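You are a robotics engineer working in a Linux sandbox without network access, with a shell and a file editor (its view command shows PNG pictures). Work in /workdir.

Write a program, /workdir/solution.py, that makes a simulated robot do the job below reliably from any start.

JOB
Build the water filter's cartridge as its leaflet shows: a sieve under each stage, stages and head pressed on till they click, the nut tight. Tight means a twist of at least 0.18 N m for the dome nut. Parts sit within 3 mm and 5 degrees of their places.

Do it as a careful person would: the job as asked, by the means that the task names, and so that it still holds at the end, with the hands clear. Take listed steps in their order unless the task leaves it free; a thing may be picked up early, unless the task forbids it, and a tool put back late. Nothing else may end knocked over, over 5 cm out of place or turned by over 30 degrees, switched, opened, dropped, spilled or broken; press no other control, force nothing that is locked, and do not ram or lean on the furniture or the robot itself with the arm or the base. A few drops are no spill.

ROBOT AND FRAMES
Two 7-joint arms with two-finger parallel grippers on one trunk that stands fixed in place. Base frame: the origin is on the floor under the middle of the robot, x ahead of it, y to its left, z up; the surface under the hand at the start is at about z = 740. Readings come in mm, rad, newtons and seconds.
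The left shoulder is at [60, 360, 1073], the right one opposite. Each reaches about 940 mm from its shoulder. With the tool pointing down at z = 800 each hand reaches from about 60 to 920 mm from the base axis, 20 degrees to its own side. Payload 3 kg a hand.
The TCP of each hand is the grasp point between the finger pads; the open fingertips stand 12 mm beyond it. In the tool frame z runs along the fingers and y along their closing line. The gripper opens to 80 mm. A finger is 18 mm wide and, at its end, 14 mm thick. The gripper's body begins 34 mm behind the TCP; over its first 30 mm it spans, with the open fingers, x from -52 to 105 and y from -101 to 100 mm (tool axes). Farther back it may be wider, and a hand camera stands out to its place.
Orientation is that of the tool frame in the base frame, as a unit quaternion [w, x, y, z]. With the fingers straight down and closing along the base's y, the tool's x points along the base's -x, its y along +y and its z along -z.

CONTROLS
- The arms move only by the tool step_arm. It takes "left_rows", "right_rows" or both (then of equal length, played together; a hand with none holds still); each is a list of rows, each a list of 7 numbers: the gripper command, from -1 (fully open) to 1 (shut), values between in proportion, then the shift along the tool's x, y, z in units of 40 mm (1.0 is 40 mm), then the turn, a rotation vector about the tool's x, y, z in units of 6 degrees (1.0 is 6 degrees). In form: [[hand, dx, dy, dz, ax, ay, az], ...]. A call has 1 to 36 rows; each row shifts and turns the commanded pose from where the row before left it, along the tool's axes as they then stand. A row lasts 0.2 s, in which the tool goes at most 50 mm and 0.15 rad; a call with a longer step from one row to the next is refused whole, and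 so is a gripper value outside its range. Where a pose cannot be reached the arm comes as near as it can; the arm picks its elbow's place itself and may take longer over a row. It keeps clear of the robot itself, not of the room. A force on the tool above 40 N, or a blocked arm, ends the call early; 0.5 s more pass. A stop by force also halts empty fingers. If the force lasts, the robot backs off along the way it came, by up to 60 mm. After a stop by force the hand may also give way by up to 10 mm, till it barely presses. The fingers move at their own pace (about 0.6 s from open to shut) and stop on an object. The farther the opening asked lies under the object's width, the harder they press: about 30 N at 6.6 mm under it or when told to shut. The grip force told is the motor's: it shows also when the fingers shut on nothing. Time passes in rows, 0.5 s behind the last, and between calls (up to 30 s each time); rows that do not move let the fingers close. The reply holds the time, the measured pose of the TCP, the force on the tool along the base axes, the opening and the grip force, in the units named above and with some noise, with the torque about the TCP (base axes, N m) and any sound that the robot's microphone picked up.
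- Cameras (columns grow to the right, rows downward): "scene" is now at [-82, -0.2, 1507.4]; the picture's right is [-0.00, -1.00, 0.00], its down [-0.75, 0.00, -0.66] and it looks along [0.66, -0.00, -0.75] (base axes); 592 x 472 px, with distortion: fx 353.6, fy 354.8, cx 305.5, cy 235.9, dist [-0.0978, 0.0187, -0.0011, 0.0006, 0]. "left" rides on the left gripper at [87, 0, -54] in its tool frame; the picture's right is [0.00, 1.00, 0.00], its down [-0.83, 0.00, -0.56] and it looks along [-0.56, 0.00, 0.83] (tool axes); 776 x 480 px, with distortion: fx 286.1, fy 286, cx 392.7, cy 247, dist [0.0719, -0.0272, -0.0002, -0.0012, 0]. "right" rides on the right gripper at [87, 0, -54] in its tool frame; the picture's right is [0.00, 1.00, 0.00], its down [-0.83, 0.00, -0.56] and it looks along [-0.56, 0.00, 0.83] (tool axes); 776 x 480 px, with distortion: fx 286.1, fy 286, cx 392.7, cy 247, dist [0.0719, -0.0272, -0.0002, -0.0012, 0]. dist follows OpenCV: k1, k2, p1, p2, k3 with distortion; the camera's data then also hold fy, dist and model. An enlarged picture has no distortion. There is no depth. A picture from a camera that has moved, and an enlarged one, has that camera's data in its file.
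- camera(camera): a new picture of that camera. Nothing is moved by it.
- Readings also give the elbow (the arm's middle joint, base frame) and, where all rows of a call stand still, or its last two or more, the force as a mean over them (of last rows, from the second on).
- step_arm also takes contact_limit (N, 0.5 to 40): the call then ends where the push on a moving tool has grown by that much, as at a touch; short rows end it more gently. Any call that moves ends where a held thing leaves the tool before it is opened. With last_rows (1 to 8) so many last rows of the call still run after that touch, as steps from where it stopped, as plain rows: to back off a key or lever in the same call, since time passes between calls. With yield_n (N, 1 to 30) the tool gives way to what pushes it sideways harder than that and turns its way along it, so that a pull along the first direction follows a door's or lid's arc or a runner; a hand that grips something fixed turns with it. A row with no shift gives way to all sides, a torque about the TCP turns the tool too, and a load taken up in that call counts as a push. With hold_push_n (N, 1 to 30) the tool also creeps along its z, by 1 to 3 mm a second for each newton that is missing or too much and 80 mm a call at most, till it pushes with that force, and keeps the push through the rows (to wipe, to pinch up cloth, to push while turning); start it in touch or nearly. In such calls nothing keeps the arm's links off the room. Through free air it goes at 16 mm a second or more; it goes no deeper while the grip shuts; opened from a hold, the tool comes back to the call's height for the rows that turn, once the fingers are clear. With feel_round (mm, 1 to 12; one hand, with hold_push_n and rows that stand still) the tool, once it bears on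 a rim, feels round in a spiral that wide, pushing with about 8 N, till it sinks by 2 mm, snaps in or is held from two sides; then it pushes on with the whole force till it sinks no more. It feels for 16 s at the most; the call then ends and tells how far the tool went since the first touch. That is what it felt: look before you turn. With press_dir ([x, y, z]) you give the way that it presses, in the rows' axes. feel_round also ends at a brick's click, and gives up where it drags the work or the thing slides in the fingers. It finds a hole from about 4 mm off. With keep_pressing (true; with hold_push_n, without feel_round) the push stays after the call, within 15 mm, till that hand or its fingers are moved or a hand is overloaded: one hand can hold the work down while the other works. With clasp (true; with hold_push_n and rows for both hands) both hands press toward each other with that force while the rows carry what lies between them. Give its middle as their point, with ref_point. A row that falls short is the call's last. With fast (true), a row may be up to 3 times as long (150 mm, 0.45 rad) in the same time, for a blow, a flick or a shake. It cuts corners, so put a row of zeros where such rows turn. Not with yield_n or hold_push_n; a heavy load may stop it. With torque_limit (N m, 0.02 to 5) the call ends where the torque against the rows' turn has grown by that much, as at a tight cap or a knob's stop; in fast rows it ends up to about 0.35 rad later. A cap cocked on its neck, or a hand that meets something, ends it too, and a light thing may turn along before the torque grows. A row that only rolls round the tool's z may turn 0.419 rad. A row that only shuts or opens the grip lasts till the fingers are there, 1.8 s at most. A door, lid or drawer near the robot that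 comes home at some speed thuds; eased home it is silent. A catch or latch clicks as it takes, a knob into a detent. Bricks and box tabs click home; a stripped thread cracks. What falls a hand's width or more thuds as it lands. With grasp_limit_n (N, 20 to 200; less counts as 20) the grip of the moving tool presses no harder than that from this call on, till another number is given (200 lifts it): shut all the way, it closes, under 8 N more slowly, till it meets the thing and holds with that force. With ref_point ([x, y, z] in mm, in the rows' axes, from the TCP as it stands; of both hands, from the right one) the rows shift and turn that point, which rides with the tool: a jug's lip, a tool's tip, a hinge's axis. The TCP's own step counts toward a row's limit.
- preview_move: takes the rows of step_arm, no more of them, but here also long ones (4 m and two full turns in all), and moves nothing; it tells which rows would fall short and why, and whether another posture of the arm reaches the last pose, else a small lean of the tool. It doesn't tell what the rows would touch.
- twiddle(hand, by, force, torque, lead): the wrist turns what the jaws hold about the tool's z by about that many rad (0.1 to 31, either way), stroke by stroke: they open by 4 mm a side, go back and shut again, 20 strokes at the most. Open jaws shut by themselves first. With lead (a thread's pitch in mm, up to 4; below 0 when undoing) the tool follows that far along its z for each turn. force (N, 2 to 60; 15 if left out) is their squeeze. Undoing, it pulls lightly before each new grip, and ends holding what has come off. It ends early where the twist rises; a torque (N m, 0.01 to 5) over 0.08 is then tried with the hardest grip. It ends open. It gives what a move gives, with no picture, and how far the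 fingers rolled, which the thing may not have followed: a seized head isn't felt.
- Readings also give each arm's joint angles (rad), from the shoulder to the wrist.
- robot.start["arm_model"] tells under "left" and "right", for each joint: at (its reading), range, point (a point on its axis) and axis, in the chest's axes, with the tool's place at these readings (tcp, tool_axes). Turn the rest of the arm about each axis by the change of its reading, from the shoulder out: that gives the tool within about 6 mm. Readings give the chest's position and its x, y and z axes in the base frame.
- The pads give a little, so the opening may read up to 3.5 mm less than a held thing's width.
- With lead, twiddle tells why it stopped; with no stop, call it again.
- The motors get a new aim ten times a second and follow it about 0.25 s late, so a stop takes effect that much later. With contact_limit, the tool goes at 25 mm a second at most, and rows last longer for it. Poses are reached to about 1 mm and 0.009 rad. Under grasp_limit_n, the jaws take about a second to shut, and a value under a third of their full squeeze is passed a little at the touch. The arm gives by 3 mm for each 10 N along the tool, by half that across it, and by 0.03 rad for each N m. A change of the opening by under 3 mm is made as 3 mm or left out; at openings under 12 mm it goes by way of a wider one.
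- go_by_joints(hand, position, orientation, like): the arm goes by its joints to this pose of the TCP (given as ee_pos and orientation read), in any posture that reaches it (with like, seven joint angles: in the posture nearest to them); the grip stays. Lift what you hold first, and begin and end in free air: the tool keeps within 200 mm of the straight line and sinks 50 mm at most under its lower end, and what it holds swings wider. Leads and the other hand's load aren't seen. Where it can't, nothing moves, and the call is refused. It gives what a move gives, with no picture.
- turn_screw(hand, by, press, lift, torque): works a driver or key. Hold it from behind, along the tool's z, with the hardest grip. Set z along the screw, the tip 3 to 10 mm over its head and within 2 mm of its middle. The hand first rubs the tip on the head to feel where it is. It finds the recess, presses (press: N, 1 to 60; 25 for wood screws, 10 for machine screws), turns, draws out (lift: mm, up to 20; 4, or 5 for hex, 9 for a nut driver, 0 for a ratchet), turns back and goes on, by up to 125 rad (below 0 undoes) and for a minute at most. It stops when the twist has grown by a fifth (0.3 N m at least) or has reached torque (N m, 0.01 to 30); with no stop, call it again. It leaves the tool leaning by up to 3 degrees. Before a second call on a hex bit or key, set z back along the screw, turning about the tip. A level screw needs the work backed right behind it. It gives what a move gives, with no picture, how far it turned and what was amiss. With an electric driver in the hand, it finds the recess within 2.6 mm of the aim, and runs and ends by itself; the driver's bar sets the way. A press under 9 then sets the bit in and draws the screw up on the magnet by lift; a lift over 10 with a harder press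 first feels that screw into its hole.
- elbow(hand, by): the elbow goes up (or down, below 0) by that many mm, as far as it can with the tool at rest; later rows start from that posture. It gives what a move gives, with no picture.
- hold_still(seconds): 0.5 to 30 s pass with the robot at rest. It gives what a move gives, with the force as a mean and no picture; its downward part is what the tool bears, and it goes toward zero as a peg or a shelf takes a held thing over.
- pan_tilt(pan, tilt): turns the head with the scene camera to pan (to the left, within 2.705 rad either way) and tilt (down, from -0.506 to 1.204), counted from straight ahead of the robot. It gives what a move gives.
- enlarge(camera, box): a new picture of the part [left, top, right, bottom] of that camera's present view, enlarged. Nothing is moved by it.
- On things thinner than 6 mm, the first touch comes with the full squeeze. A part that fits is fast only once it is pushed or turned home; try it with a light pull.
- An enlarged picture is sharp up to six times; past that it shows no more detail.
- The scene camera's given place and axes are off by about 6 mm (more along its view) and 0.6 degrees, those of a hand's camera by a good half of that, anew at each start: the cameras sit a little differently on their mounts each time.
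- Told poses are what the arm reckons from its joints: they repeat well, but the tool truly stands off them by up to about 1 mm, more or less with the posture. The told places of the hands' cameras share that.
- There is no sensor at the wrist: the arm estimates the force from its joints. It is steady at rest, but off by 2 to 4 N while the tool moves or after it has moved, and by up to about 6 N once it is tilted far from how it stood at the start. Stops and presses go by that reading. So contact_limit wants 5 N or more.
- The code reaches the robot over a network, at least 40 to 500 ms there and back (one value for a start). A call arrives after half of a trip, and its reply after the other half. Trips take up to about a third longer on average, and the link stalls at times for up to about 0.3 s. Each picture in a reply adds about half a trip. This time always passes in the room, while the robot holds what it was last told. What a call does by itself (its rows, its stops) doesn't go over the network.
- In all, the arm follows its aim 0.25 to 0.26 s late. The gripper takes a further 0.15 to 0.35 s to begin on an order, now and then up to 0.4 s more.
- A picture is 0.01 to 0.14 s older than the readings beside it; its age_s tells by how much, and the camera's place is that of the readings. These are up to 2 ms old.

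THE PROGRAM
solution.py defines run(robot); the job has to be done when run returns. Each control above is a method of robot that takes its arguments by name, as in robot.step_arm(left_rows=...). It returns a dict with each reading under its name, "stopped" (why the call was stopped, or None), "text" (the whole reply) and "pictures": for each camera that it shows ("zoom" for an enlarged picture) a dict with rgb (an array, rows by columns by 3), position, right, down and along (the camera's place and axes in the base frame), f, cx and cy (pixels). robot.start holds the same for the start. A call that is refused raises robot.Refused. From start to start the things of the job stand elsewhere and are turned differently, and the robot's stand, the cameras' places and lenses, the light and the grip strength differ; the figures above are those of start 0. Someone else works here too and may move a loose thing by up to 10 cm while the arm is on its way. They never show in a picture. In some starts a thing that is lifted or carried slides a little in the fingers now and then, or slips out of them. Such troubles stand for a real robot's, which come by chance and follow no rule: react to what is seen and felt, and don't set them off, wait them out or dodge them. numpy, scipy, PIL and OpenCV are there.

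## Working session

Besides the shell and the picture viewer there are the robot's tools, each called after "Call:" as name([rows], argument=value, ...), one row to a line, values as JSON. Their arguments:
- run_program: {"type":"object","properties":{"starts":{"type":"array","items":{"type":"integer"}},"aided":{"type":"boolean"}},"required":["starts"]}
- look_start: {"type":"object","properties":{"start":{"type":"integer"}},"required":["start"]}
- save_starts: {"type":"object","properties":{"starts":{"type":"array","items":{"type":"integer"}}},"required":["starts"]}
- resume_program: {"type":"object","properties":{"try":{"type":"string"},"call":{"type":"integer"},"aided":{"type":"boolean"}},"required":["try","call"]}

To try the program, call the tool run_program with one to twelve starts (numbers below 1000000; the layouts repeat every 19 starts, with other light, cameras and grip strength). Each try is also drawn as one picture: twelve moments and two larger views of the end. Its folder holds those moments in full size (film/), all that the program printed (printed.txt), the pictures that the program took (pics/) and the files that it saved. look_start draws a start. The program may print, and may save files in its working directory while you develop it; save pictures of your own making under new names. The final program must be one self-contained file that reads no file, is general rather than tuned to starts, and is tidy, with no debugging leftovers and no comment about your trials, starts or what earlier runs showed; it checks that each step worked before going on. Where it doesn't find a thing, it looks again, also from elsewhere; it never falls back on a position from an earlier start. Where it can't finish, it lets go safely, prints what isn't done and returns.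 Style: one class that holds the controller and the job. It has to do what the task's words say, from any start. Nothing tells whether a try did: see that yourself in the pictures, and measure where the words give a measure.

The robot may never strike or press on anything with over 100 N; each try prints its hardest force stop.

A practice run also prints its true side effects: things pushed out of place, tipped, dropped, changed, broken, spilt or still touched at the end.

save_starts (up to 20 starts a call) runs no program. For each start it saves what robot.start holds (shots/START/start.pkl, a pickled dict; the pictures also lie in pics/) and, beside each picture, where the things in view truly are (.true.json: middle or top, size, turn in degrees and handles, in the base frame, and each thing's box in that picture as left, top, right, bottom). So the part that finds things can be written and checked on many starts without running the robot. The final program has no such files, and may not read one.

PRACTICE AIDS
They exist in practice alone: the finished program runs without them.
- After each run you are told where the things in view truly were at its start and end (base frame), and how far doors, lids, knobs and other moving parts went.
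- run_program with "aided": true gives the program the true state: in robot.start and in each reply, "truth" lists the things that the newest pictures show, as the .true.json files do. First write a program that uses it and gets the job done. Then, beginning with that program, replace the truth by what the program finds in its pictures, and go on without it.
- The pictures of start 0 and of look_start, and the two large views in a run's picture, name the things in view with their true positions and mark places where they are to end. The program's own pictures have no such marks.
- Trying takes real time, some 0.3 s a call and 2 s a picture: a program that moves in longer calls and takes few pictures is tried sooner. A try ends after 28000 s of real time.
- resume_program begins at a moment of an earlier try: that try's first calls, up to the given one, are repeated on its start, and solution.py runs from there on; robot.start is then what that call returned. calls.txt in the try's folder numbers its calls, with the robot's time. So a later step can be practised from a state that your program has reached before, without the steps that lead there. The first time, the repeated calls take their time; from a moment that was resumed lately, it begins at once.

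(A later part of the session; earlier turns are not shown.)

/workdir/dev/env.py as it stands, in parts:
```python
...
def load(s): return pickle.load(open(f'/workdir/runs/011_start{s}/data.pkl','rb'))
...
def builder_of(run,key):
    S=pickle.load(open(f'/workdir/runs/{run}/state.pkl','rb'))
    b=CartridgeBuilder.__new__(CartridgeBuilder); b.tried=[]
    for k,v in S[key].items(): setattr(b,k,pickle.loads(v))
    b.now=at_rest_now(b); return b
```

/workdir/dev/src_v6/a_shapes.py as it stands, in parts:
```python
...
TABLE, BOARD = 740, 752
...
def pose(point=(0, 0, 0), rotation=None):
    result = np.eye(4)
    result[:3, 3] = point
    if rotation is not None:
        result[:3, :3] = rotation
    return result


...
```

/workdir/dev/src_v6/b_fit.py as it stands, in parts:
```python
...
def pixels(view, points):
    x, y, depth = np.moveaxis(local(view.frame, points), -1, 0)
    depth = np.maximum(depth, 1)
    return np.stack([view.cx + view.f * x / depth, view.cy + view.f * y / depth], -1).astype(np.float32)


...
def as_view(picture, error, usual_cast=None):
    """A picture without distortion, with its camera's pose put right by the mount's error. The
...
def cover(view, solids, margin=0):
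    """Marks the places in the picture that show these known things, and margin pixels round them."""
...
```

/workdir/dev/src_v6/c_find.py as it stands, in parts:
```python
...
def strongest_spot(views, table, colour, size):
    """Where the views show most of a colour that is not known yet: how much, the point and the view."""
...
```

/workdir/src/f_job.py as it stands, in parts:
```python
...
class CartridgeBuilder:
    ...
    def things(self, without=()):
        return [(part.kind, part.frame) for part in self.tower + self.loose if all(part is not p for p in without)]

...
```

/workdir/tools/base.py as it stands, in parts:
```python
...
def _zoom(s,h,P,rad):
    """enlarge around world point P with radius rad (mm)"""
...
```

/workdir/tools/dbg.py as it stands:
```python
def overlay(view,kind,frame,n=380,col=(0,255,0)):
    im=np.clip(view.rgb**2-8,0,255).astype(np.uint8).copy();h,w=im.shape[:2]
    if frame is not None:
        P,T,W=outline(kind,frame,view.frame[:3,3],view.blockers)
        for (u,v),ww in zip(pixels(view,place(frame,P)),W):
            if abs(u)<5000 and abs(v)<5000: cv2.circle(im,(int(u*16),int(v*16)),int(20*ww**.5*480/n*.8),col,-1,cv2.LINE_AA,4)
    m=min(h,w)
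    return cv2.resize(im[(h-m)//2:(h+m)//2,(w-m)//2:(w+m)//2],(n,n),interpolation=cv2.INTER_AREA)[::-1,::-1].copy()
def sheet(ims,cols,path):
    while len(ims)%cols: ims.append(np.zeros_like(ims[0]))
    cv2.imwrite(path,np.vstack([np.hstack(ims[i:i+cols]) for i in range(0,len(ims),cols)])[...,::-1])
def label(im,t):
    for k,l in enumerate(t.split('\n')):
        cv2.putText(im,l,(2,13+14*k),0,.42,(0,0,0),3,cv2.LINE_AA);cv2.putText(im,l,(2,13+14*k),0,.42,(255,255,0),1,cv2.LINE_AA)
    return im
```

```bash
cd /workdir && cat src/c_find.py
```

```text
# ---------------------------------------------------------------- finding parts by their colours

# Each colour's tones (warmth, purpleness, lightness) with their spreads. Shiny walls mirror the wood.
PALETTE = {
    "wood": [(.39, -.02, -.05, .07, .02, .2), (.28, -.01, .12, .06, .015, .12)],
    "table": [(-.39, .02, -.05, .07, .025, .3)],
    "white": [(-.05, .035, .25, .1, .025, .25), (.13, .025, -.02, .1, .02, .25)],
    "purple": [(-.22, .26, -.1, .08, .08, .4), (.03, .21, -.3, .12, .07, .35)],
    "red": [(.5, .22, -.4, .17, .07, .3), (.65, .09, -.35, .17, .04, .3)],
    "yellow": [(.66, -.14, -.2, .15, .045, .3)],
    "green": [(-.1, -.18, -.3, .09, .055, .3), (.28, -.13, -.35, .12, .035, .3)],
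    "black": [(-.08, .04, -.95, .16, .045, .3), (.4, -.01, -.8, .18, .03, .2)],
    "blue": [(-1.05, .07, -.35, .2, .05, .3)],
}
FAIR, SURE = .42, .62  # marks of a find that is to be believed, and of one that needs no further search


def tones(rgb):
    red, green, blue = np.moveaxis(2 * np.log(rgb), -1, 0)
    return np.stack([red - blue, (red + blue) / 2 - green, (red + green + blue) / 3], -1)


def colour_cast(rgb, usual=None):
    """The picture's tint and exposure, judged by the wood and the table top in it. A close-up may show
    little of these, so it keeps near to the camera's usual cast."""
    seen = tones(cv2.resize(rgb, (80, 50), interpolation=cv2.INTER_AREA)).reshape(-1, 1, 3)
    known = np.array([PALETTE[name][0][:3] for name in ("wood", "table")])
    cast, leeway = np.array([.2, -.045, 5.05] if usual is None else usual), np.array([.05, .012, .3])
    for width in (.2, .12, .07):
        off = seen - cast - known
        weights = np.exp(-.5 * np.sum((off / (width, width / 3, .4)) ** 2, -1, keepdims=True))
        cast += np.sum(off * weights, (0, 1)) / (weights.sum() + 40)
        if usual is not None:
            cast = cast.clip(usual - leeway, usual + leeway)
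    return cast


def colours_at(view, points):
    """For a grid of points in space: how surely the picture shows each colour there. "open" tells
    where it shows anything that is not known yet."""
    cell = np.linalg.norm(np.diff(pixels(view, points[len(points) // 2, :2]), axis=0))
    seen = tones(sample(view, points, cv2.GaussianBlur(view.rgb, (0, 0), .4 * np.clip(cell, 1, 9))))
    seen -= view.cast
    likely = {name: sum((1 + np.sum(((seen - t[:3]) / t[3:]) ** 2, -1) / 8) ** -5.5 / np.prod(t[3:]) for t in entries)
              for name, entries in PALETTE.items()}
    likely["open"] = sum(likely.values()) + .01
    likely["black"] = likely["black"] + .7 * likely["white"]  # the carbon's top mirrors the lamps
    scale = in_picture(view, points, 0) * (1 - sample(view, points, view.known)) / likely["open"]
    return {name: (value * scale).astype(np.float32) for name, value in likely.items()}


def window(view, point, reach, cell):
    """A square grid about a point, across the line of sight."""
    axes = swing(view.frame[:3, 2], point - view.frame[:3, 3]) @ view.frame[:3, :3]
    half = int(reach / cell)
    down, right = np.mgrid[-half:half + 1, -half:half + 1][..., None] * cell
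    return Record(frame=pose(view.frame[:3, 3], axes), f=np.linalg.norm(point - view.frame[:3, 3]) / cell,
                  cx=half, cy=half, points=point + right * axes[:, 0] + down * axes[:, 1])


def paint(grid, kind, frame):
    """The colours that the part would show in the grid's cells, as a mask for each."""
    model = shape(kind)
    points = place(frame, model.skin)
    order = np.argsort(-(points @ grid.frame[:3, 2]))
    size = len(grid.points)
    column, row = np.clip(pixels(grid, points[order]) + 1.5, 0, size + 1).astype(int).T
    image = np.full((size + 2, size + 2), -1)
    image[row, column] = model.skin_colours[order]
    return {name: (image[1:-1, 1:-1] == i).astype(np.float32) for i, name in enumerate(model.colours) if name}


def likeness(view, kind, frame):
    """How far the picture has the part's colours where the part would show them (0 to 1)."""
    model = shape(kind)
    grid = window(view, place(frame, model.middle), model.reach + 2, model.cell)
    seen, masks = colours_at(view, grid.points), paint(grid, kind, frame)
    seen["white"] = np.maximum(seen["white"], .6 * seen["black"])  # in the hand's shadow it is dark grey
    found = np.array([np.sum(seen[name] * mask) for name, mask in masks.items()])
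    areas = np.array([np.sum(seen["open"] * mask) for mask in masks.values()])
    return float(np.exp((areas @ np.log(found / (areas + 1) + .01) - 15) / (areas.sum() + 5)))


def shows(view, point):
    """Whether a point lies in a part of the picture that nothing known covers."""
    return in_picture(view, point) and sample(view, point[None, None], view.known)[0, 0] < .5


def unlike(kind, a, b):
    """By how many degrees two poses of a part differ."""
    wings = min(angle(a[:3, 0], side * b[:3, 0]) for side in (1, -1)) if kind == "nut" else 0
    return max(angle(a[:3, 2], b[:3, 2]), wings)


def at_height(view, points, height):
    """The points at this height that the camera sees in line with the given ones."""
    eye = view.frame[:3, 3]
    return eye + (points - eye) * (height - eye[2]) / (points[..., 2:] - eye[2])


def gap_under(kind, frame, floor):
    """How far a part is above the ground. floor gives the ground's height under points."""
    points = place(frame, shape(kind).hull)
    return np.min(points[:, 2] - floor(points))


def grounded(view, kind, frame, floor):
    """A part's pose, shifted along the line of sight till it touches the ground."""
    middle = place(frame, shape(kind).middle)
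    return pose(at_height(view, middle, middle[2] - gap_under(kind, frame, floor)) - middle) @ frame


def seek(view, kind, guesses, slack, tries, belief=lambda frame: 1):
    """Slides each guess of a part's pose to where the colours agree best, and fits the most promising
    ones to the edges. Gives the best find, with its pose and a mark for it (0 to 1)."""
    model = shape(kind)
    point = place(guesses[0], model.middle)
    wide, tight = (window(view, point, model.reach + more, model.cell) for more in (slack + 4, 4))
    seen = colours_at(view, wide.points)
    gains = {name: value - seen["open"] * (.2 if name in STAGES.values() else .5) for name, value in seen.items()}

    def slid(frame):
        masks = paint(tight, kind, frame)
        score = sum(cv2.matchTemplate(gains[name], mask, cv2.TM_CCORR) for name, mask in masks.items())
        row, column = np.unravel_index(score.argmax(), score.shape)
        middle = place(frame, model.middle)
        target = at_height(view, wide.points[row + tight.cy, column + tight.cx], middle[2])
        return Record(score=score.max(), frame=pose(target - middle) @ frame)

    def fitted(start, reaches):
        frame, share, evidence = fit(view, kind, start, reaches)
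        area = sum(np.sum(gains[name] * mask) for name, mask in paint(wide, kind, frame).items())
        score = max(evidence, 0) * max(area, 1) ** .5 * belief(frame)
        return Record(score=score, frame=frame, share=share * belief(frame))

    def ranked(finds):
        return sorted(finds, key=lambda find: -find.score)

    starts = [slid(guesses[0]).frame]
    for find in ranked(map(slid, guesses[1:])):
        if len(starts) < tries and all(unlike(kind, find.frame, other) > 16 for other in starts):
            starts.append(find.frame)
    finds = [fitted(start, COARSE + FINE) for start in starts + guesses[:1]]
    shake, middle = np.random.default_rng(0), pose(model.middle)
    for size, count in ((1, 3), (.7, 2), (.4, 1)):
        for find in ranked(finds)[:count]:
            for step in shake.normal(0, size, (4, 6)) * np.r_[1.5, 1.5, 1.5, [0 if kind == "cage" else .13] * 3]:
                start = nudged(find.frame @ middle, step) @ np.linalg.inv(middle)
                finds.append(fitted(slid(start).frame if size == 1 else start, COARSE[2:] + FINE))
    best = ranked(finds)[0]
    mark = best.share * likeness(view, kind, best.frame) ** .5
    return Record(kind=kind, frame=best.frame, score=best.score, mark=mark)


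@lru_cache(None)
def attitudes(kind, step=15):
    """The ways that a part can lie in, upright first."""
    found = []
    for tilt in range(0, {"cage": 0, "seal": 90, "nut": 140, "head": 140}.get(kind, 180) + 1, step):
        for heading in np.linspace(0, 360, max(round(360 * np.sin(np.radians(tilt)) / step), 1), endpoint=False):
            spins = range(0, 180, step) if kind == "nut" else [0]
            found += [turn(Z, heading) @ turn(X, tilt) @ turn(Z, spin) for spin in spins]
    return [r for r in found if kind != "nut" or abs(r[2, 0]) < .5]


def recognise(view, kind, point, floor, slack=25, hint=()):
    """Seeks a part that lies near a point, any way round."""
    guesses = [grounded(view, kind, pose(point - rotation @ shape(kind).middle, rotation), floor)
               for rotation in attitudes(kind)]

    def belief(frame):
        leeway = 4 if kind == "seal" else 0  # it may lie on its stand
        fair = np.exp(-.5 * (max(abs(gap_under(kind, frame, floor) - leeway) - leeway - 5, 0) / 8) ** 2)
        return fair * (1 if frame[2, 2] > .7 else .9)

    return seek(view, kind, [*hint, *guesses], slack, 14, belief)


def confirm(view, kind, guesses, fixed="", belief=lambda frame: 1):
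    """Fits a part that is expected in one of some poses, the likeliest first. Gives the best find."""
    finds = []
    for guess in guesses:
        frame, share, _ = fit(view, kind, guess, fixed=fixed)
        finds.append(Record(kind=kind, frame=frame, mark=share * likeness(view, kind, frame) ** .5 * belief(frame)))
        if finds[-1].mark > SURE:
            break
    return max(finds, key=lambda find: find.mark)


def levelled(view, found, expected=Z):
    """A find's pose. Where its axis is about the expected one, it is fitted anew with just that axis."""
    axis, middle = found.frame[:3, 2], pose(shape(found.kind).middle)
    if angle(axis, expected) > 3:
        return found.frame
    start = pose(place(found.frame, middle[:3, 3]), swing(axis, expected) @ found.frame[:3, :3])
    return fit(view, found.kind, start @ np.linalg.inv(middle), FINE, "XY")[0]


CELL = 2.5


def plan_of(views, height):
    """The colours on a level grid over the table, put together from all views."""
    x, y = np.mgrid[230:1050:CELL, -800:800:CELL]
    points = np.stack([x, y, np.full_like(x, height)], -1)
    seen = [colours_at(view, points) for view in views]
    return points, {name: np.max([colours[name] for colours in seen], 0) for name in seen[0]}


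def largest_patch(mask, width):
    """The outline of a mask's largest patch that is wider than width mm, as (row, column) points."""
    mask = cv2.morphologyEx(mask.astype(np.uint8), cv2.MORPH_OPEN, np.ones((int(width / CELL) | 1,) * 2))
    outlines = cv2.findContours(mask, cv2.RETR_EXTERNAL, cv2.CHAIN_APPROX_NONE)[0]
    if not outlines:
        raise RuntimeError("the table and the board are not in sight")
    return max(outlines, key=cv2.contourArea)[:, 0, ::-1]


def find_table(views):
    """The outline of the table top, as far as it shows."""
    points, seen = plan_of(views, TABLE)
    return cv2.convexHull(points[tuple(largest_patch(seen["table"] > .6, 12).T)][:, :2].astype(np.float32))


def within(outline, points):
    """Which points of a plan lie inside an outline."""
    corners = (outline[:, 0] - points[0, 0, :2]) / CELL
    return cv2.fillConvexPoly(np.zeros(points.shape[:2], np.float32), corners[:, ::-1].astype(np.int32), 1)


def find_board(views, table):
    """The parts board as a box. Its frame lies in the middle of its top, with y along its length."""
    points, seen = plan_of(views, BOARD)
    rim = points[tuple(largest_patch(seen["wood"] * within(table, points) > .5, 25).T)]
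    middle, size, heading = cv2.minAreaRect(rim[:, :2].astype(np.float32))
    x, y = np.sort(size) / 2 + 2
    return ((-x, -y, TABLE - BOARD), (x, y, 0)), pose([*middle, BOARD], turn(Z, (heading + 45) % 90 - 45))


def find_leaflet(views, board, side):
    """The leaflet that leans back behind one half of the board: its foot is where the table top ends."""
    depths = board[0][1][0] + np.arange(0., 100)
    x, y = np.meshgrid(depths, np.arange(-190, 190, 5.), indexing="ij")
    lines = []
    for heading in range(-6, 7):
        frame = board[1] @ pose([0, side * 230, TABLE - BOARD], turn(Z, heading))
        table = np.max([colours_at(view, place(frame, np.stack([x, y, 0 * x], -1)))["table"] for view in views], 0)
        drop = -gaussian_filter1d(table.mean(1), 2, order=1)
        lines.append((drop.max(), frame @ pose(depths[drop.argmax()] * X, turn(Y, 28))))
    return ((0, -260, 3), (60, 260, 305)), max(lines, key=lambda line: line[0])[1]


def strongest_spot(views, table, colour, size):
    """Where the views show most of a colour that is not known yet: how much, the point and the view."""
    spots = []
    for view in views:
        points, seen = plan_of([view], BOARD + size)
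        rim = at_height(view, np.insert(table, 2, TABLE, -1), BOARD + size)[..., :2]
        on_table = cv2.erode(within(rim, points), np.ones((5, 5)))
        amount = cv2.GaussianBlur(cv2.medianBlur(seen[colour], 3) ** 2 * on_table, (0, 0), size / CELL)
        if colour == "white":  # the lamps' glare on the table is white too, but has no sharp edges
            light = tones(sample(view, points))[..., 2]
            edges = abs(cv2.GaussianBlur(light, (0, 0), .8) - cv2.GaussianBlur(light, (0, 0), 3)) * seen["open"]
            amount *= np.minimum(10 * cv2.GaussianBlur(edges, (0, 0), size / CELL), 1)
        amount /= 1 + np.sum((points - view.frame[:3, 3])[..., :2] ** 2, -1) / 700 ** 2
        spots.append((amount.max(), points.reshape(-1, 3)[amount.argmax()], view))
    return max(spots, key=lambda spot: spot[0])
```

```bash
cd /workdir && ls runs/030_start150/pics | sed -n '1,400p' | grep png | awk -F_ '$1>=375 && $1<=430' | tr '\n' ' '; python3 - <<'E'
import cv2,numpy as np,glob
d='runs/030_start150/pics/'
fs=sorted(glob.glob(d+'*.png'))
fs=[f for f in fs if 378<=int(f.split('/')[-1].split('_')[0])<=397]
print(fs)
ims=[cv2.resize(cv2.imread(f),(776,480)) for f in fs[-6:]]
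ims+=[0*ims[0]]*(-len(ims)%2)
cv2.imwrite('/tmp/a.png',np.vstack([np.hstack(ims[i:i+2]) for i in range(0,len(ims),2)]))
E
cat dev/env.py; cat dev/resume.py; cat mk.sh; ls dev
```

```text
379_zoom.png 380_zoom.png 396_zoom.png 397_zoom.png 400_zoom.png 401_zoom.png 404_zoom.png 413_zoom.png 414_zoom.png 422_zoom.png 425_zoom.png 426_zoom.png 430_zoom.png ['runs/030_start150/pics/379_zoom.png', 'runs/030_start150/pics/380_zoom.png', 'runs/030_start150/pics/396_zoom.png', 'runs/030_start150/pics/397_zoom.png']
import pickle,glob,time,sys,json
exec(''.join(open(f).read() for f in sorted(glob.glob('/workdir/src/*.py')))); exec(open('/workdir/tools/dbg.py').read())
np.set_printoptions(precision=2,suppress=True,linewidth=200)
STARTS=(19,21,22,23,24,29,30,32,33,36,37)
KIND={'sieve disc':'sieve','rubber seal':'seal','ceramic dome':'dome','clay bead stage':'clay stage','sand stage':'sand stage','zeolite stage':'zeolite stage','carbon stage':'carbon stage','cartridge head':'head','dome nut':'nut','mineral stone cage':'cage'}
def load(s): return pickle.load(open(f'/workdir/runs/011_start{s}/data.pkl','rb'))
def pic(p): return dict(p,rgb=cv2.imdecode(p['rgb'],1))
def find(D,w): return [t for t in D['truth'] if w in t['name']]
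def scene_of(D):
    t=find(D,'board')[0]; B=pose(t['centre'][:2]+[752],turn(Z,t['yaw']+90))
    def floor(p):
        l=local(B,p); return np.where((abs(l[...,0])<140)&(abs(l[...,1])<340),752.,740.)
    L=[(((0,-230,0),(4,230,305)),pose(l['centre'][:2]+[740],turn(Z,l['yaw']+90))@pose([-96.5,0,0],turn(Y,29))) for l in find(D,'leaflet')]
    return B,floor,L
def views_of(run):
    V=pickle.load(open(f'/workdir/runs/{run}/views.pkl','rb')); out=[]
    for d in V:
        v=Record(**d['view']); v.rgb=np.sqrt(cv2.imdecode(d['jpg'],1).astype(np.float32)+8); v.known=cv2.imdecode(d['known'],0).astype(np.float32)
        v.cast=getattr(v,'cast',colour_cast(v.rgb))
        out.append(Record(**{k:x for k,x in d.items() if k not in('view','jpg','known')},v=v))
    return out
def at_rest_now(b):
    now={}
    for h in HANDS:
        r=b.rest[h]; x,y,z,w=Rotation.from_matrix(r.tool[:3,:3]).as_quat()
        now.update({h+'_ee_pos':r.tool[:3,3],h+'_orientation':[w,x,y,z],h+'_joint angles':r.joints,h+'_grip_width':80})
    return now
def builder_of(run,key):
    S=pickle.load(open(f'/workdir/runs/{run}/state.pkl','rb'))
    b=CartridgeBuilder.__new__(CartridgeBuilder); b.tried=[]
    for k,v in S[key].items(): setattr(b,k,pickle.loads(v))
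    b.now=at_rest_now(b); return b
# resume.py RUNDIR [call]  -> writes /tmp/res.py for ./mk.sh dev /tmp/res.py
import sys,pickle,base64,zlib
S=pickle.load(open(f'/workdir/runs/{sys.argv[1]}/state.pkl','rb'))
print({k:len(pickle.loads(v['tower'])) for k,v in S.items()})
if len(sys.argv)>2:
    n=int(sys.argv[2]); blob=base64.b85encode(zlib.compress(pickle.dumps(S[n])))
    open('/tmp/res.py','w').write(f'''
import base64,zlib
def _restore(robot):
    b=CartridgeBuilder.__new__(CartridgeBuilder); b.robot,b.now=robot,robot.start; _N[0]={n}
    b.tried=[]; b.tower_lost=False; b.skip=10; b.stands=[]
    for k,v in _pickle.loads(zlib.decompress(base64.b85decode({blob!r}))).items(): setattr(b,k,_pickle.loads(v))
    for c in b.cameras.values(): c.cast=getattr(c,'cast',np.array([.27,-.04,5.08]))
    b.skip=len(b.tower)+1; _all=CartridgeBuilder.steps; CartridgeBuilder.steps=lambda s,n=b.skip:_all(s)[n:]; _B[0]=b; _K[0]=b.skip
    return b
def _run(robot): _restore(robot).build()
''')
#!/bin/bash
# mk.sh dev | final
cd /workdir
if [ "$1" = final ]; then cat src/*.py > solution.py; else cat src/*.py tools/dbg.py dev/wrap.py "${@:2}" > solution.py; fi
python3 -m py_compile solution.py && wc -l solution.py
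all.sh
brief.py
col.pkl
ed.py
env.py
err.pkl
fails.py
final_v6.py
layouts.pkl
mk_layouts.py
resume.py
shake.py
sim.py
src_v3
src_v4
src_v5
src_v6
t_bias.py
t_dim.py
t_edge.py
t_rec.py
t_seal2.py
t_see2.py
t_trq.py
tiles.py
top.py
why.py
wrap.py
```

View /tmp/a.png

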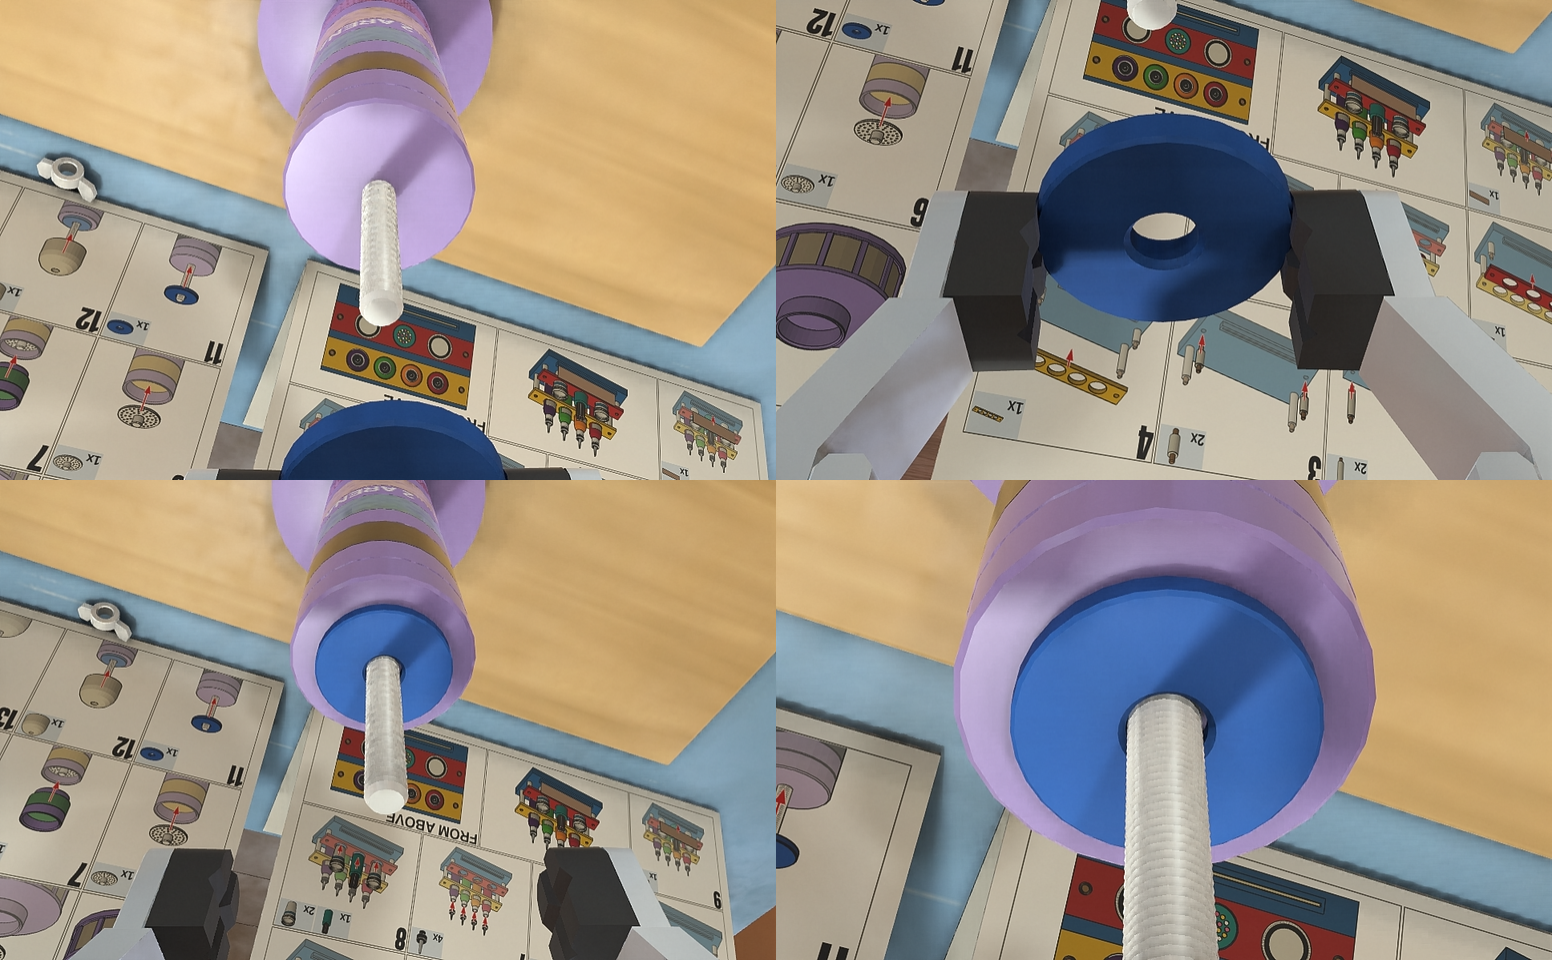

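```bash
cd /workdir && grep -n "enlarge" runs/030_start150/calls.txt | awk 'NR>0' | sed -n '75,110p' | cut -c1-150; python3 - <<'E'
import cv2,numpy as np,glob,json
d='runs/030_start150/pics/'
fs=sorted(glob.glob(d+'*.png'))
fs=[f for f in fs if 431<=int(f.split('/')[-1].split('_')[0])<=475]
for f in fs:
    j=json.load(open(f[:-4]+'.json')); print(f,{k:j[k] for k in j if k in('position','f','time')})
E
```

```text
269:269 469.9 s enlarge
272:272 475.2 s enlarge
273:273 475.4 s enlarge
276:276 481.2 s enlarge
285:285 499.1 s enlarge
286:286 500.6 s enlarge
296:296 518.9 s enlarge
297:297 519.1 s enlarge
300:300 524.2 s enlarge
309:309 541.7 s enlarge
310:310 543.1 s enlarge
321:321 561.3 s enlarge
322:322 561.5 s enlarge
325:325 566.1 s enlarge
334:334 582.3 s enlarge
335:335 583.5 s enlarge
350:350 615.6 s enlarge
351:351 616.8 s enlarge
354:354 621.3 s enlarge
355:355 621.5 s enlarge
358:358 626.0 s enlarge
366:366 641.6 s enlarge
367:367 642.8 s enlarge
375:375 657.4 s enlarge
378:378 662.7 s enlarge
379:379 662.9 s enlarge
382:382 673.7 s enlarge
391:391 693.7 s enlarge
392:392 693.9 s enlarge
395:395 702.1 s enlarge
400:400 716.8 s enlarge
401:401 717.6 s enlarge
402:402 720.0 s enlarge
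405:405 727.4 s enlarge
406:406 727.6 s enlarge
410:410 734.7 s enlarge
runs/030_start150/pics/439_zoom.png {'position': [314.4, 448.5, 1158.0], 'f': 288.0}
runs/030_start150/pics/440_zoom.png {'position': [314.0, -451.2, 1153.7], 'f': 288.0}
runs/030_start150/pics/443_zoom.png {'position': [900.2, -192.3, 897.0], 'f': 1022.8}
runs/030_start150/pics/449_zoom.png {'position': [628.0, -85.5, 1136.1], 'f': 729.4}
runs/030_start150/pics/450_zoom.png {'position': [628.0, -85.5, 1136.1], 'f': 684.4}
runs/030_start150/pics/451_zoom.png {'position': [628.0, -85.5, 1136.1], 'f': 648.1}
runs/030_start150/pics/454_zoom.png {'position': [314.4, 448.5, 1158.0], 'f': 288.0}
runs/030_start150/pics/455_zoom.png {'position': [314.4, -450.7, 1151.6], 'f': 288.0}
runs/030_start150/pics/459_zoom.png {'position': [537.6, 191.6, 1232.4], 'f': 288.0}
runs/030_start150/pics/460_zoom.png {'position': [535.8, -288.4, 1230.4], 'f': 288.0}
runs/030_start150/pics/461_zoom.png {'position': [537.6, 191.6, 1232.4], 'f': 1736.0}
runs/030_start150/pics/462_zoom.png {'position': [537.6, 191.6, 1232.3], 'f': 1732.1}
runs/030_start150/pics/463_zoom.png {'position': [535.8, -288.4, 1230.4], 'f': 1739.6}
runs/030_start150/pics/464_zoom.png {'position': [537.6, 191.6, 1232.3], 'f': 1724.4}
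runs/030_start150/pics/465_zoom.png {'position': [537.6, 191.6, 1232.3], 'f': 1722.1}
runs/030_start150/pics/470_zoom.png {'position': [607.5, 140.4, 1231.2], 'f': 288.0}
runs/030_start150/pics/471_zoom.png {'position': [625.9, -218.3, 1230.3], 'f': 288.0}
runs/030_start150/pics/472_zoom.png {'position': [625.9, -218.3, 1230.3], 'f': 1726.6}
runs/030_start150/pics/473_zoom.png {'position': [607.5, 140.4, 1231.1], 'f': 1732.4}
runs/030_start150/pics/474_zoom.png {'position': [625.9, -218.3, 1230.3], 'f': 1733.3}
runs/030_start150/pics/475_zoom.png {'position': [607.5, 140.4, 1231.1], 'f': 1730.6}
```

```bash
cd /workdir && python3 - <<'E'
import cv2,numpy as np,glob
d='runs/030_start150/pics/'
ims=[cv2.resize(cv2.imread(d+f'{n}_zoom.png'),(776,480)) for n in (430,443,460,471)]
cv2.imwrite('/tmp/a.png',np.vstack([np.hstack(ims[i:i+2]) for i in range(0,len(ims),2)]))
E
cat src/b_fit.py; cat dev/wrap.py
```

```text
# ---------------------------------------------------------------- fitting shapes to pictures

def pixels(view, points):
    x, y, depth = np.moveaxis(local(view.frame, points), -1, 0)
    depth = np.maximum(depth, 1)
    return np.stack([view.cx + view.f * x / depth, view.cy + view.f * y / depth], -1).astype(np.float32)


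def sample(view, points, image=None):
    """The picture's values at a grid of points in space."""
    at = pixels(view, points)
    return cv2.remap(view.rgb if image is None else image, at[..., 0], at[..., 1], cv2.INTER_LINEAR,
                     borderMode=cv2.BORDER_REPLICATE)


def in_picture(view, points, margin=3):
    at = pixels(view, points)
    return np.all((at > margin) & (at < np.array(view.rgb.shape[1::-1]) - margin), -1)


def match_edges(view, kind, frame, reach):
    """Seeks each edge of the part across its line, about reach mm far. Gives the edge points, the
    directions sought in, the offsets found, the edges' weights and how good each find is (0 to 1)."""
    eye = view.frame[:3, 3]
    points, tangents, weights = outline(kind, frame, eye, view.blockers)
    points, tangents = place(frame, points), tangents @ frame[:3, :3].T
    keep = in_picture(view, points) & (weights >= (.5 if reach > 1.2 else 0))
    points, tangents, weights = points[keep], tangents[keep], weights[keep]
    across = unit(np.cross(points - eye, tangents))
    if not len(points):
        return points, across, weights, weights, weights
    pixel = np.linalg.norm(frame[:3, 3] - eye) / view.f
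    step = max(reach / 10, .06)
    offsets = np.arange(-30, 31) * step
    strip = points[:, None] + offsets[:, None] * across[:, None]
    along = shape(kind).spacing * np.array([-.4, -.2, 0, .2, .4])
    profile = np.mean([sample(view, strip + a * tangents[:, None]) for a in along], 0)
    blur = max(1.2 * step, .7 * pixel)
    slope = np.linalg.norm(gaussian_filter1d(profile, blur / step, axis=1, order=1), axis=2)
    slope *= np.hypot(blur, pixel) / step * 2.5
    peaks = np.pad((slope[:, 1:-1] >= slope[:, :-2]) & (slope[:, 1:-1] > slope[:, 2:]), ((0, 0), (1, 1)))
    merit = peaks * slope ** 2 / (slope ** 2 + .5 ** 2) * np.exp(-.5 * (offsets / reach) ** 2)
    rows, best = np.arange(len(points)), np.clip(merit.argmax(1), 1, len(offsets) - 2)
    low, mid, high = (slope[rows, best + k] for k in (-1, 0, 1))
    found = offsets[best] + step * np.clip(.5 * (high - low) / np.maximum(2 * mid - low - high, 1e-6), -.5, .5)
    return points, across, found, weights, merit.max(1)


def solve_step(jacobian, found, weights, reach, damping):
    """A damped least-squares step that lets stray edges count little."""
    step = np.zeros(jacobian.shape[1])
    for scale in (2 * reach, reach, .5 * reach, .35 * reach):
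        w = weights / (1 + ((found - jacobian @ step) / scale) ** 2)
        step = np.linalg.solve(jacobian.T @ (jacobian * w[:, None]) + np.diag(damping), jacobian.T @ (w * found))
    return step


COARSE = (3, 2.5, 2, 1.5, 1.1)
FINE = (1.1, .8, .6, .4, .3, .3)


def fit(view, kind, frame, reaches=COARSE + FINE, fixed=""):
    """Refines a part's pose on a picture, but for the fixed ones of its shifts (xyz) and turns (XYZ). Gives
    the pose, the share of its edges found, and by how many mm of edge the finds outweigh the misses."""
    middle, fixed = pose(shape(kind).middle), fixed + {"nut": "", "cage": "XYZ"}.get(kind, "Z")
    damping = [1e9 if way in fixed else 30 if way.isupper() else .03 for way in "xyzXYZ"]
    for reach in reaches:
        points, across, found, weights, merit = match_edges(view, kind, frame, reach)
        points, across = local(frame @ middle, points), across @ frame[:3, :3]
        step = solve_step(np.hstack([across, np.cross(points, across)]), found, weights * merit, reach, damping)
        frame = nudged(frame @ middle, step) @ np.linalg.inv(middle)
    return frame, weights @ merit / (weights.sum() + 5), weights @ (merit - .3) * shape(kind).spacing


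def fit_stack(view, stack):
    """The shift that brings a stack of parts onto its picture, and the share of edges found."""
    shift, blockers = np.zeros(3), view.blockers
    for reach in COARSE + FINE:
        moved, rows = [(kind, pose(shift) @ frame) for kind, frame in stack], []
        for i, (kind, frame) in enumerate(moved):
            view.blockers = blockers + moved[:i] + moved[i + 1:]
            rows.append(match_edges(view, kind, frame, reach)[1:])
        across, found, weights, merit = map(np.concatenate, zip(*rows))
        shift += solve_step(across, found, weights * merit, reach, [.03, .03, .3])
    view.blockers = blockers
    return shift, weights @ merit / (weights.sum() + 5)


def fit_mount(views, cage):
    """From pictures of the cage out of several directions: the error of the camera's told pose, the
    cage's pose, and the least share of edges found in a picture."""
    error = np.eye(4)
    for reach in (5, 4, 3, 3) + COARSE + FINE:
        rows = []
        for view in views:
            view.frame = view.told @ error
            points, across, found, weights, merit = match_edges(view, "cage", cage, reach)
            at, normal = local(view.frame, points), across @ view.frame[:3, :3]
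            rows.append((np.hstack([across, -normal, -np.cross(at, normal)]), found, weights, merit))
        jacobian, found, weights, merit = map(np.concatenate, zip(*rows))
        step = solve_step(jacobian, found, weights * merit, reach, [.01, .01, 1e6] + [.3] * 3 + [2e4] * 3)
        cage, error = pose(cage[:3, 3] + step[:3]), nudged(error, step[3:])
    return error, cage, min(weights @ merit / (weights.sum() + 5) for _, _, weights, merit in rows)


def as_view(picture, error, usual_cast=None):
    """A picture without distortion, with its camera's pose put right by the mount's error. The
    values are square roots of the brightness, so that edges in shadow count like those in light."""
    axes = np.stack([picture[k] for k in ("right", "down", "along")], 1)
    told = pose(picture["position"], Rotation.from_matrix(axes).as_matrix())
    rgb, f, cx, cy = (picture[k] for k in ("rgb", "f", "cx", "cy"))
    if "dist" in picture:
        lens = np.array([[f, 0, cx], [0, picture["fy"], cy], [0, 0, 1]])
        rgb = cv2.undistort(rgb, lens, np.array(picture["dist"], float), None,
                            np.array([[f, 0, cx], [0, f, cy], [0, 0, 1]]))
    rgb = np.sqrt(rgb.astype(np.float32) + 8)
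    return Record(rgb=rgb, cast=colour_cast(rgb, usual_cast), told=told, frame=told @ error, f=f, cx=cx, cy=cy,
                  blockers=[], known=np.zeros(rgb.shape[:2], np.float32))


def cover(view, solids, margin=0):
    """Marks the places in the picture that show these known things, and margin pixels round them."""
    for solid, at in solids:
        points = place(at, surface(solid))
        points = points[local(view.frame, points)[:, 2] > 15]
        if len(points):
            rim = cv2.convexHull(pixels(view, points).astype(np.int32))
            cv2.polylines(cv2.fillConvexPoly(view.known, rim, 1), [rim], True, 1, 2 * margin + 1)


# ======== development wrapper (not part of the final program)
import time as _time, pickle as _pickle, traceback as _tb
np.set_printoptions(precision=1,suppress=True,linewidth=200)
_LOG=open('log.txt','w'); _IMS=[]; _B=[None]; _T0=_time.time(); _N=[0]; _V=[]
def log(*a): print(f'[{_B[0].now["time"] if _B[0] else 0:.0f}s c{_N[0]}]',*a,file=_LOG,flush=True)
def _keep(view,tag,**k):
    _V.append(dict(tag=tag,call=_N[0],jpg=cv2.imencode('.jpg',np.clip(view.rgb**2-8+.5,0,255).astype(np.uint8),[1,93])[1],view={a:b for a,b in vars(view).items() if a not in('rgb','known')},known=cv2.imencode('.png',view.known.astype(np.uint8))[1],**k))
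_seek=seek
def seek(view,kind,guesses,slack,tries,*a):
    f=_seek(view,kind,guesses,slack,tries,*a); who=_tb.extract_stack()[-2].name
    who=[x.name for x in _tb.extract_stack() if x.name not in('recognise','seek','<genexpr>','<listcomp>','g')][-1]
    log(f'  seek#{len(_IMS)} {who} {kind} mark {f.mark:.2f} score {f.score:.0f} at',f.frame[:3,3],'tilt',round(angle(f.frame[:3,2],Z),1),'vs guess',f.frame[:3,3]-guesses[0][:3,3])
    _IMS.append(label(overlay(view,kind,f.frame,240),f'{len(_IMS)} {who}\n{kind} {f.mark:.2f}')); _keep(view,who,kind=kind,frame=f.frame,guess=guesses[0],n=len(_IMS)-1)
    return f
_cf=confirm
def confirm(view,kind,guesses,*a):
    f=_cf(view,kind,guesses,*a); who=[x.name for x in _tb.extract_stack() if x.name not in('confirm','g','<genexpr>')][-1]
    log(f'  conf#{len(_IMS)} {who} {kind} mark {f.mark:.2f} at',f.frame[:3,3],'tilt',round(angle(f.frame[:3,2],Z),1),'vs guess',f.frame[:3,3]-guesses[0][:3,3],round(unlike(kind,f.frame,guesses[0])))
    _IMS.append(label(overlay(view,kind,f.frame,240),f'{len(_IMS)} {who}\n{kind} {f.mark:.2f}')); _keep(view,who,kind=kind,frame=f.frame,guess=guesses[0],n=len(_IMS)-1)
    return f
_fs=fit_stack; _FS=[]
def fit_stack(view,stack):
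    r=_fs(view,stack); _FS.append((r[1],view,[(k,pose(r[0])@f) for k,f in stack])); return r
_fm=fit_mount
def fit_mount(views,cage):
    r=_fm(views,cage); log('mount',r[0][:3,3],np.degrees(step_between(np.eye(4),r[0])[3:]).round(2).tolist(),r[1][:3,3],round(r[2],2))
    for v in views: _IMS.append(label(overlay(v,'cage',r[1],240),f'{len(_IMS)} mount')); _keep(v,'mount',frame=cage)
    return r
import functools as _ft
def _wrap(name,after=None):
    f=getattr(CartridgeBuilder,name)
    def g(self,*a,**k):
        _B[0]=self; t=_time.process_time()
        if not after: log(name,*[x.kind if hasattr(x,'kind') else x for x in a if isinstance(x,str) or hasattr(x,'kind')])
        try: r=f(self,*a,**k)
        except RuntimeError as e:
            if not getattr(e,'told',0): e.told=1; log('!!',name,e)
            raise
        if after: after(self,r,a,k,_time.process_time()-t)
        return r
    g.__name__=name; setattr(CartridgeBuilder,name,g)
def _call(s,r,a,k,t):
    _N[0]+=1
    if a[0]=='step_arm':
        h='left' if 'left_rows' in k else 'right'
        log('    step',h[0],len(k[h+'_rows']),{x:y for x,y in k.items() if 'rows' not in x} or '',s.tool(h)[:3,3],'F',np.array(r[h+'_ft_force']),'Mz',r['left_moment'][2],r['right_moment'][2],'w',r[h+'_grip_width'],round(r[h+'_grasp_force']),r.get('heard') or '',(r['stopped'] or '').replace('the force on the tool changed by as much as was asked','touch').split(';')[0][:130])
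    elif a[0]!='enlarge': log('   ',a[0],r['stopped'])
_wrap('call',_call)
_wrap('plan',lambda s,r,a,k,t: _tb.extract_stack()[-3].name=='pick' and log(' plan',a[0].kind,r and (r.hand,'w',round(float(r.grip.width),1),'open',round(float(r.grip.opening)),'lean',r.grip.lean,'slope',round(angle(r.tool[:3,2],-Z)),'heading',round(heading_of(r.tool[:3,1])-90),'tilt',r.tilt,'spare',r.how['spare']),f'{t:.1f}s'))
_wrap('see_load',lambda s,r,a,k,t: log(' load',s.held[a[0]].frame[:3,3],'axis',s.held[a[0]].frame[:3,2].round(3).tolist()))
def _tower(s,r,a,k,t):
    q,v,st=max(_FS,key=lambda x:x[0]); _FS.clear(); log(f' tower#{len(_IMS)}',st[-1][0],st[-1][1][:3,3],round(q,2))
    _IMS.append(label(overlay(v,*st[-1],240),f'{len(_IMS)} tower {q:.2f}')); _keep(v,'tower',stack=st,n=len(_IMS)-1)
_wrap('fit_tower',_tower)
_wrap('stroke',lambda s,r,a,k,t: log(' stroke',a[1],'tight',r))
_wrap('see_nut',lambda s,r,a,k,t: log(' nut above seat',round(r,2)))
_wrap('map_table',lambda s,r,a,k,t: log(' board',s.board[0][1],s.board[1][:2,3],round(heading_of(s.board[1][:3,0]),1),[(l[1][:2,3],round(heading_of(l[1][:3,1])-90,1)) for l in s.leaflets]))
for _n in('survey','pick','set_down','lay_in','press_on','slip_on','push_down','start_nut','tighten','check_top','find_tower','lay_out','calibrate'): _wrap(_n)
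_wrap('forget',lambda s,r,a,k,t: _tb.extract_stack()[-3].name=='drop_gone' and log('!gone',a[0].kind,a[0].frame[:3,3]))
def _add(s,r,a,k,t):
    log('DONE' if r else 'FAILED',a[0].__name__,*a[1:]); _K[0]+=1
    _STATE[_N[0]]={k:_pickle.dumps(v) for k,v in {**vars(s),'skip':_K[0]}.items() if k not in('robot','now','tried')}
_STATE={}; _K=[0]; _wrap('persist',_add)
_run=run
def run(robot):
    try: _run(robot)
    except Exception: log(_tb.format_exc()); print(_tb.format_exc()[-700:])
    log('real',round(_time.time()-_T0),'cpu',round(_time.process_time()))
    for i in range(0,len(_IMS),48): sheet(_IMS[i:i+48],8,f'sheet{i//48}.jpg')
    _pickle.dump(_V,open('views.pkl','wb')); _pickle.dump(_STATE,open('state.pkl','wb'))
```

View /tmp/a.png

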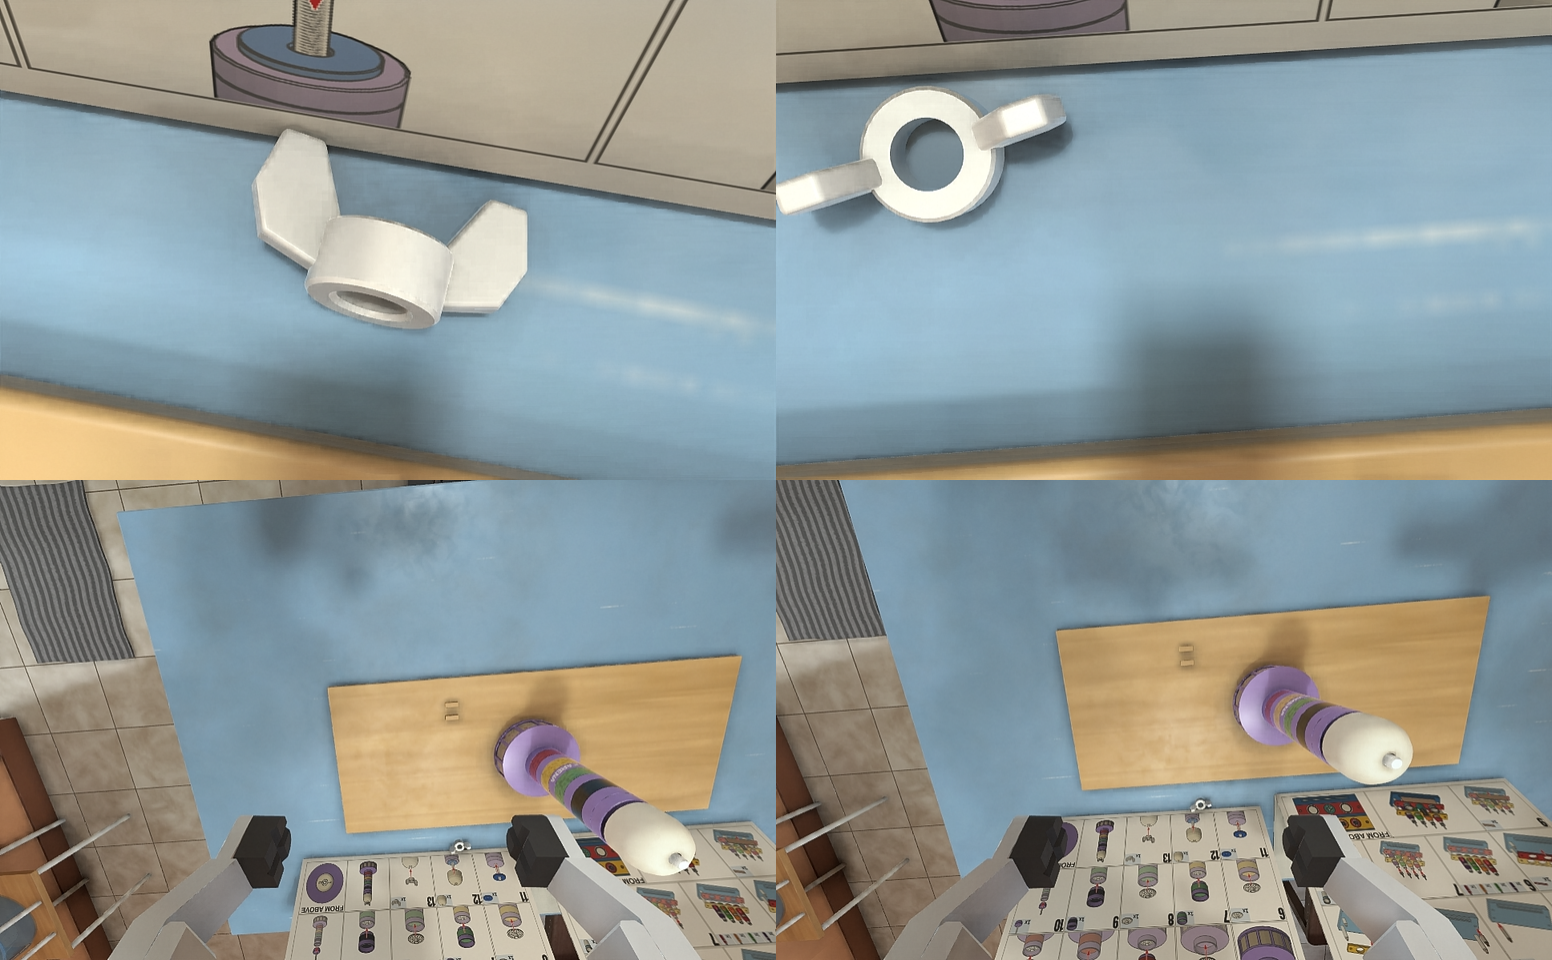

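```bash
cd /workdir && python3 dev/resume.py 030_start150 && cat runs/030_start150/pics/471_zoom.json && grep " board " runs/030_start150/log.txt && cat > /tmp/t1.py <<'E'
exec(open('/workdir/dev/env.py').read())
b=builder_of('030_start150',375)
def view_of(run,n,hand,b,cast=None):
    d=f'/workdir/runs/{run}/pics/{n}_zoom'
    j=json.load(open(d+'.json')); j['rgb']=cv2.imread(d+'.png')[...,::-1]
    v=as_view(j,b.mount[hand],cast); v.hand=hand; return v
ims=[]
for n in (460,471):
    v=view_of('030_start150',n,'right',b); cover(v,b.leaflets+b.things())
    nut=np.array([899,-158,750.])
    c=pixels(v,nut).astype(int); print(c)
    im=np.clip(v.rgb**2-8,0,255).astype(np.uint8)[...,::-1].copy()
    im[v.known>.5]=im[v.known>.5]*.6+np.array([0,0,100])
    cv2.polylines(im,[pixels(v,np.insert(b.table,2,TABLE,-1)).astype(np.int32)],True,(0,255,0))
    ims.append(cv2.resize(im[c[1]-40:c[1]+40,c[0]-60:c[0]+60],None,fx=6,fy=6,interpolation=cv2.INTER_NEAREST))
    for i in range(7):
        a,p,_=strongest_spot([v],b.table,'white',7); print(n,round(a,3),p); cover(v,[(21,pose(p))])
cv2.imwrite('/tmp/a.png',np.hstack(ims))
print(b.leaflets[1][1], b.table[:,0])
E
OMP_NUM_THREADS=1 python3 /tmp/t1.py
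```

```text
{58: 1, 96: 1, 120: 2, 141: 3, 166: 4, 190: 5, 216: 6, 242: 7, 269: 8, 292: 9, 317: 10, 351: 11, 375: 12, 704: 12}
{"position": [625.9, -218.3, 1230.3], "right": [0.0004, 1.0, 0.0033], "down": [0.9689, -0.0012, 0.2473], "along": [0.2473, 0.0031, -0.9689], "f": 288.0, "cx": 391.3, "cy": 248.0, "age_s": 0.124}[10s c7]  board (np.float64(140.44737243652344), np.float64(341.39886474609375), 0) [699.8 -43.2] 4.5 [(array([861.7, 200.2]), 4.5), (array([ 903.3, -254.6]), 5.5)]
[62s c39]  board (np.float64(141.05374145507812), np.float64(340.4689636230469), 0) [703.5 -46.5] 4.1 [(array([862.5, 195.6]), 4.1), (array([ 904.3, -259.3]), 5.1)]
[459 367]
460 0.63 [842.5  20.  759. ]
460 0.611 [ 845. -570.  759.]
460 0.575 [ 885.  -592.5  759. ]
460 0.389 [ 922.5 -597.5  759. ]
460 0.23 [ 967.5 -582.5  759. ]
460 0.079 [840.  -77.5 759. ]
460 0.05 [ 845.  -117.5  759. ]
[424 325]
471 0.069 [ 852.5 -210.   759. ]
471 0.065 [ 857.5 -275.   759. ]
471 0.059 [ 847.5 -137.5  759. ]
471 0.053 [ 850. -175.  759.]
471 0.051 [ 845.  -102.5  759. ]
471 0.049 [ 855.  -242.5  759. ]
471 0.047 [842.5 -67.5 759. ]
[[   0.88   -0.09    0.47  904.31]
 [   0.08    1.      0.04 -259.35]
 [  -0.47    0.      0.88  740.  ]
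 [   0.      0.      0.      1.  ]] [[ 295.  -200. ]
 [ 330.  -665. ]
 [ 332.5 -690. ]
 [ 360.  -690. ]
 [ 397.5 -687.5]
 [ 537.5 -677.5]
 [ 845.  -655. ]
 [ 912.5 -650. ]
 [ 922.5 -647.5]
 [1015.  -620. ]
 [1015.  -610. ]
 [ 915.   587.5]
 [ 897.5  587.5]
 [ 500.   557.5]
 [ 405.   550. ]
 [ 342.5  545. ]
 [ 305.   540. ]
 [ 302.5  455. ]
 [ 297.5  267.5]
 [ 295.  -140. ]]
```

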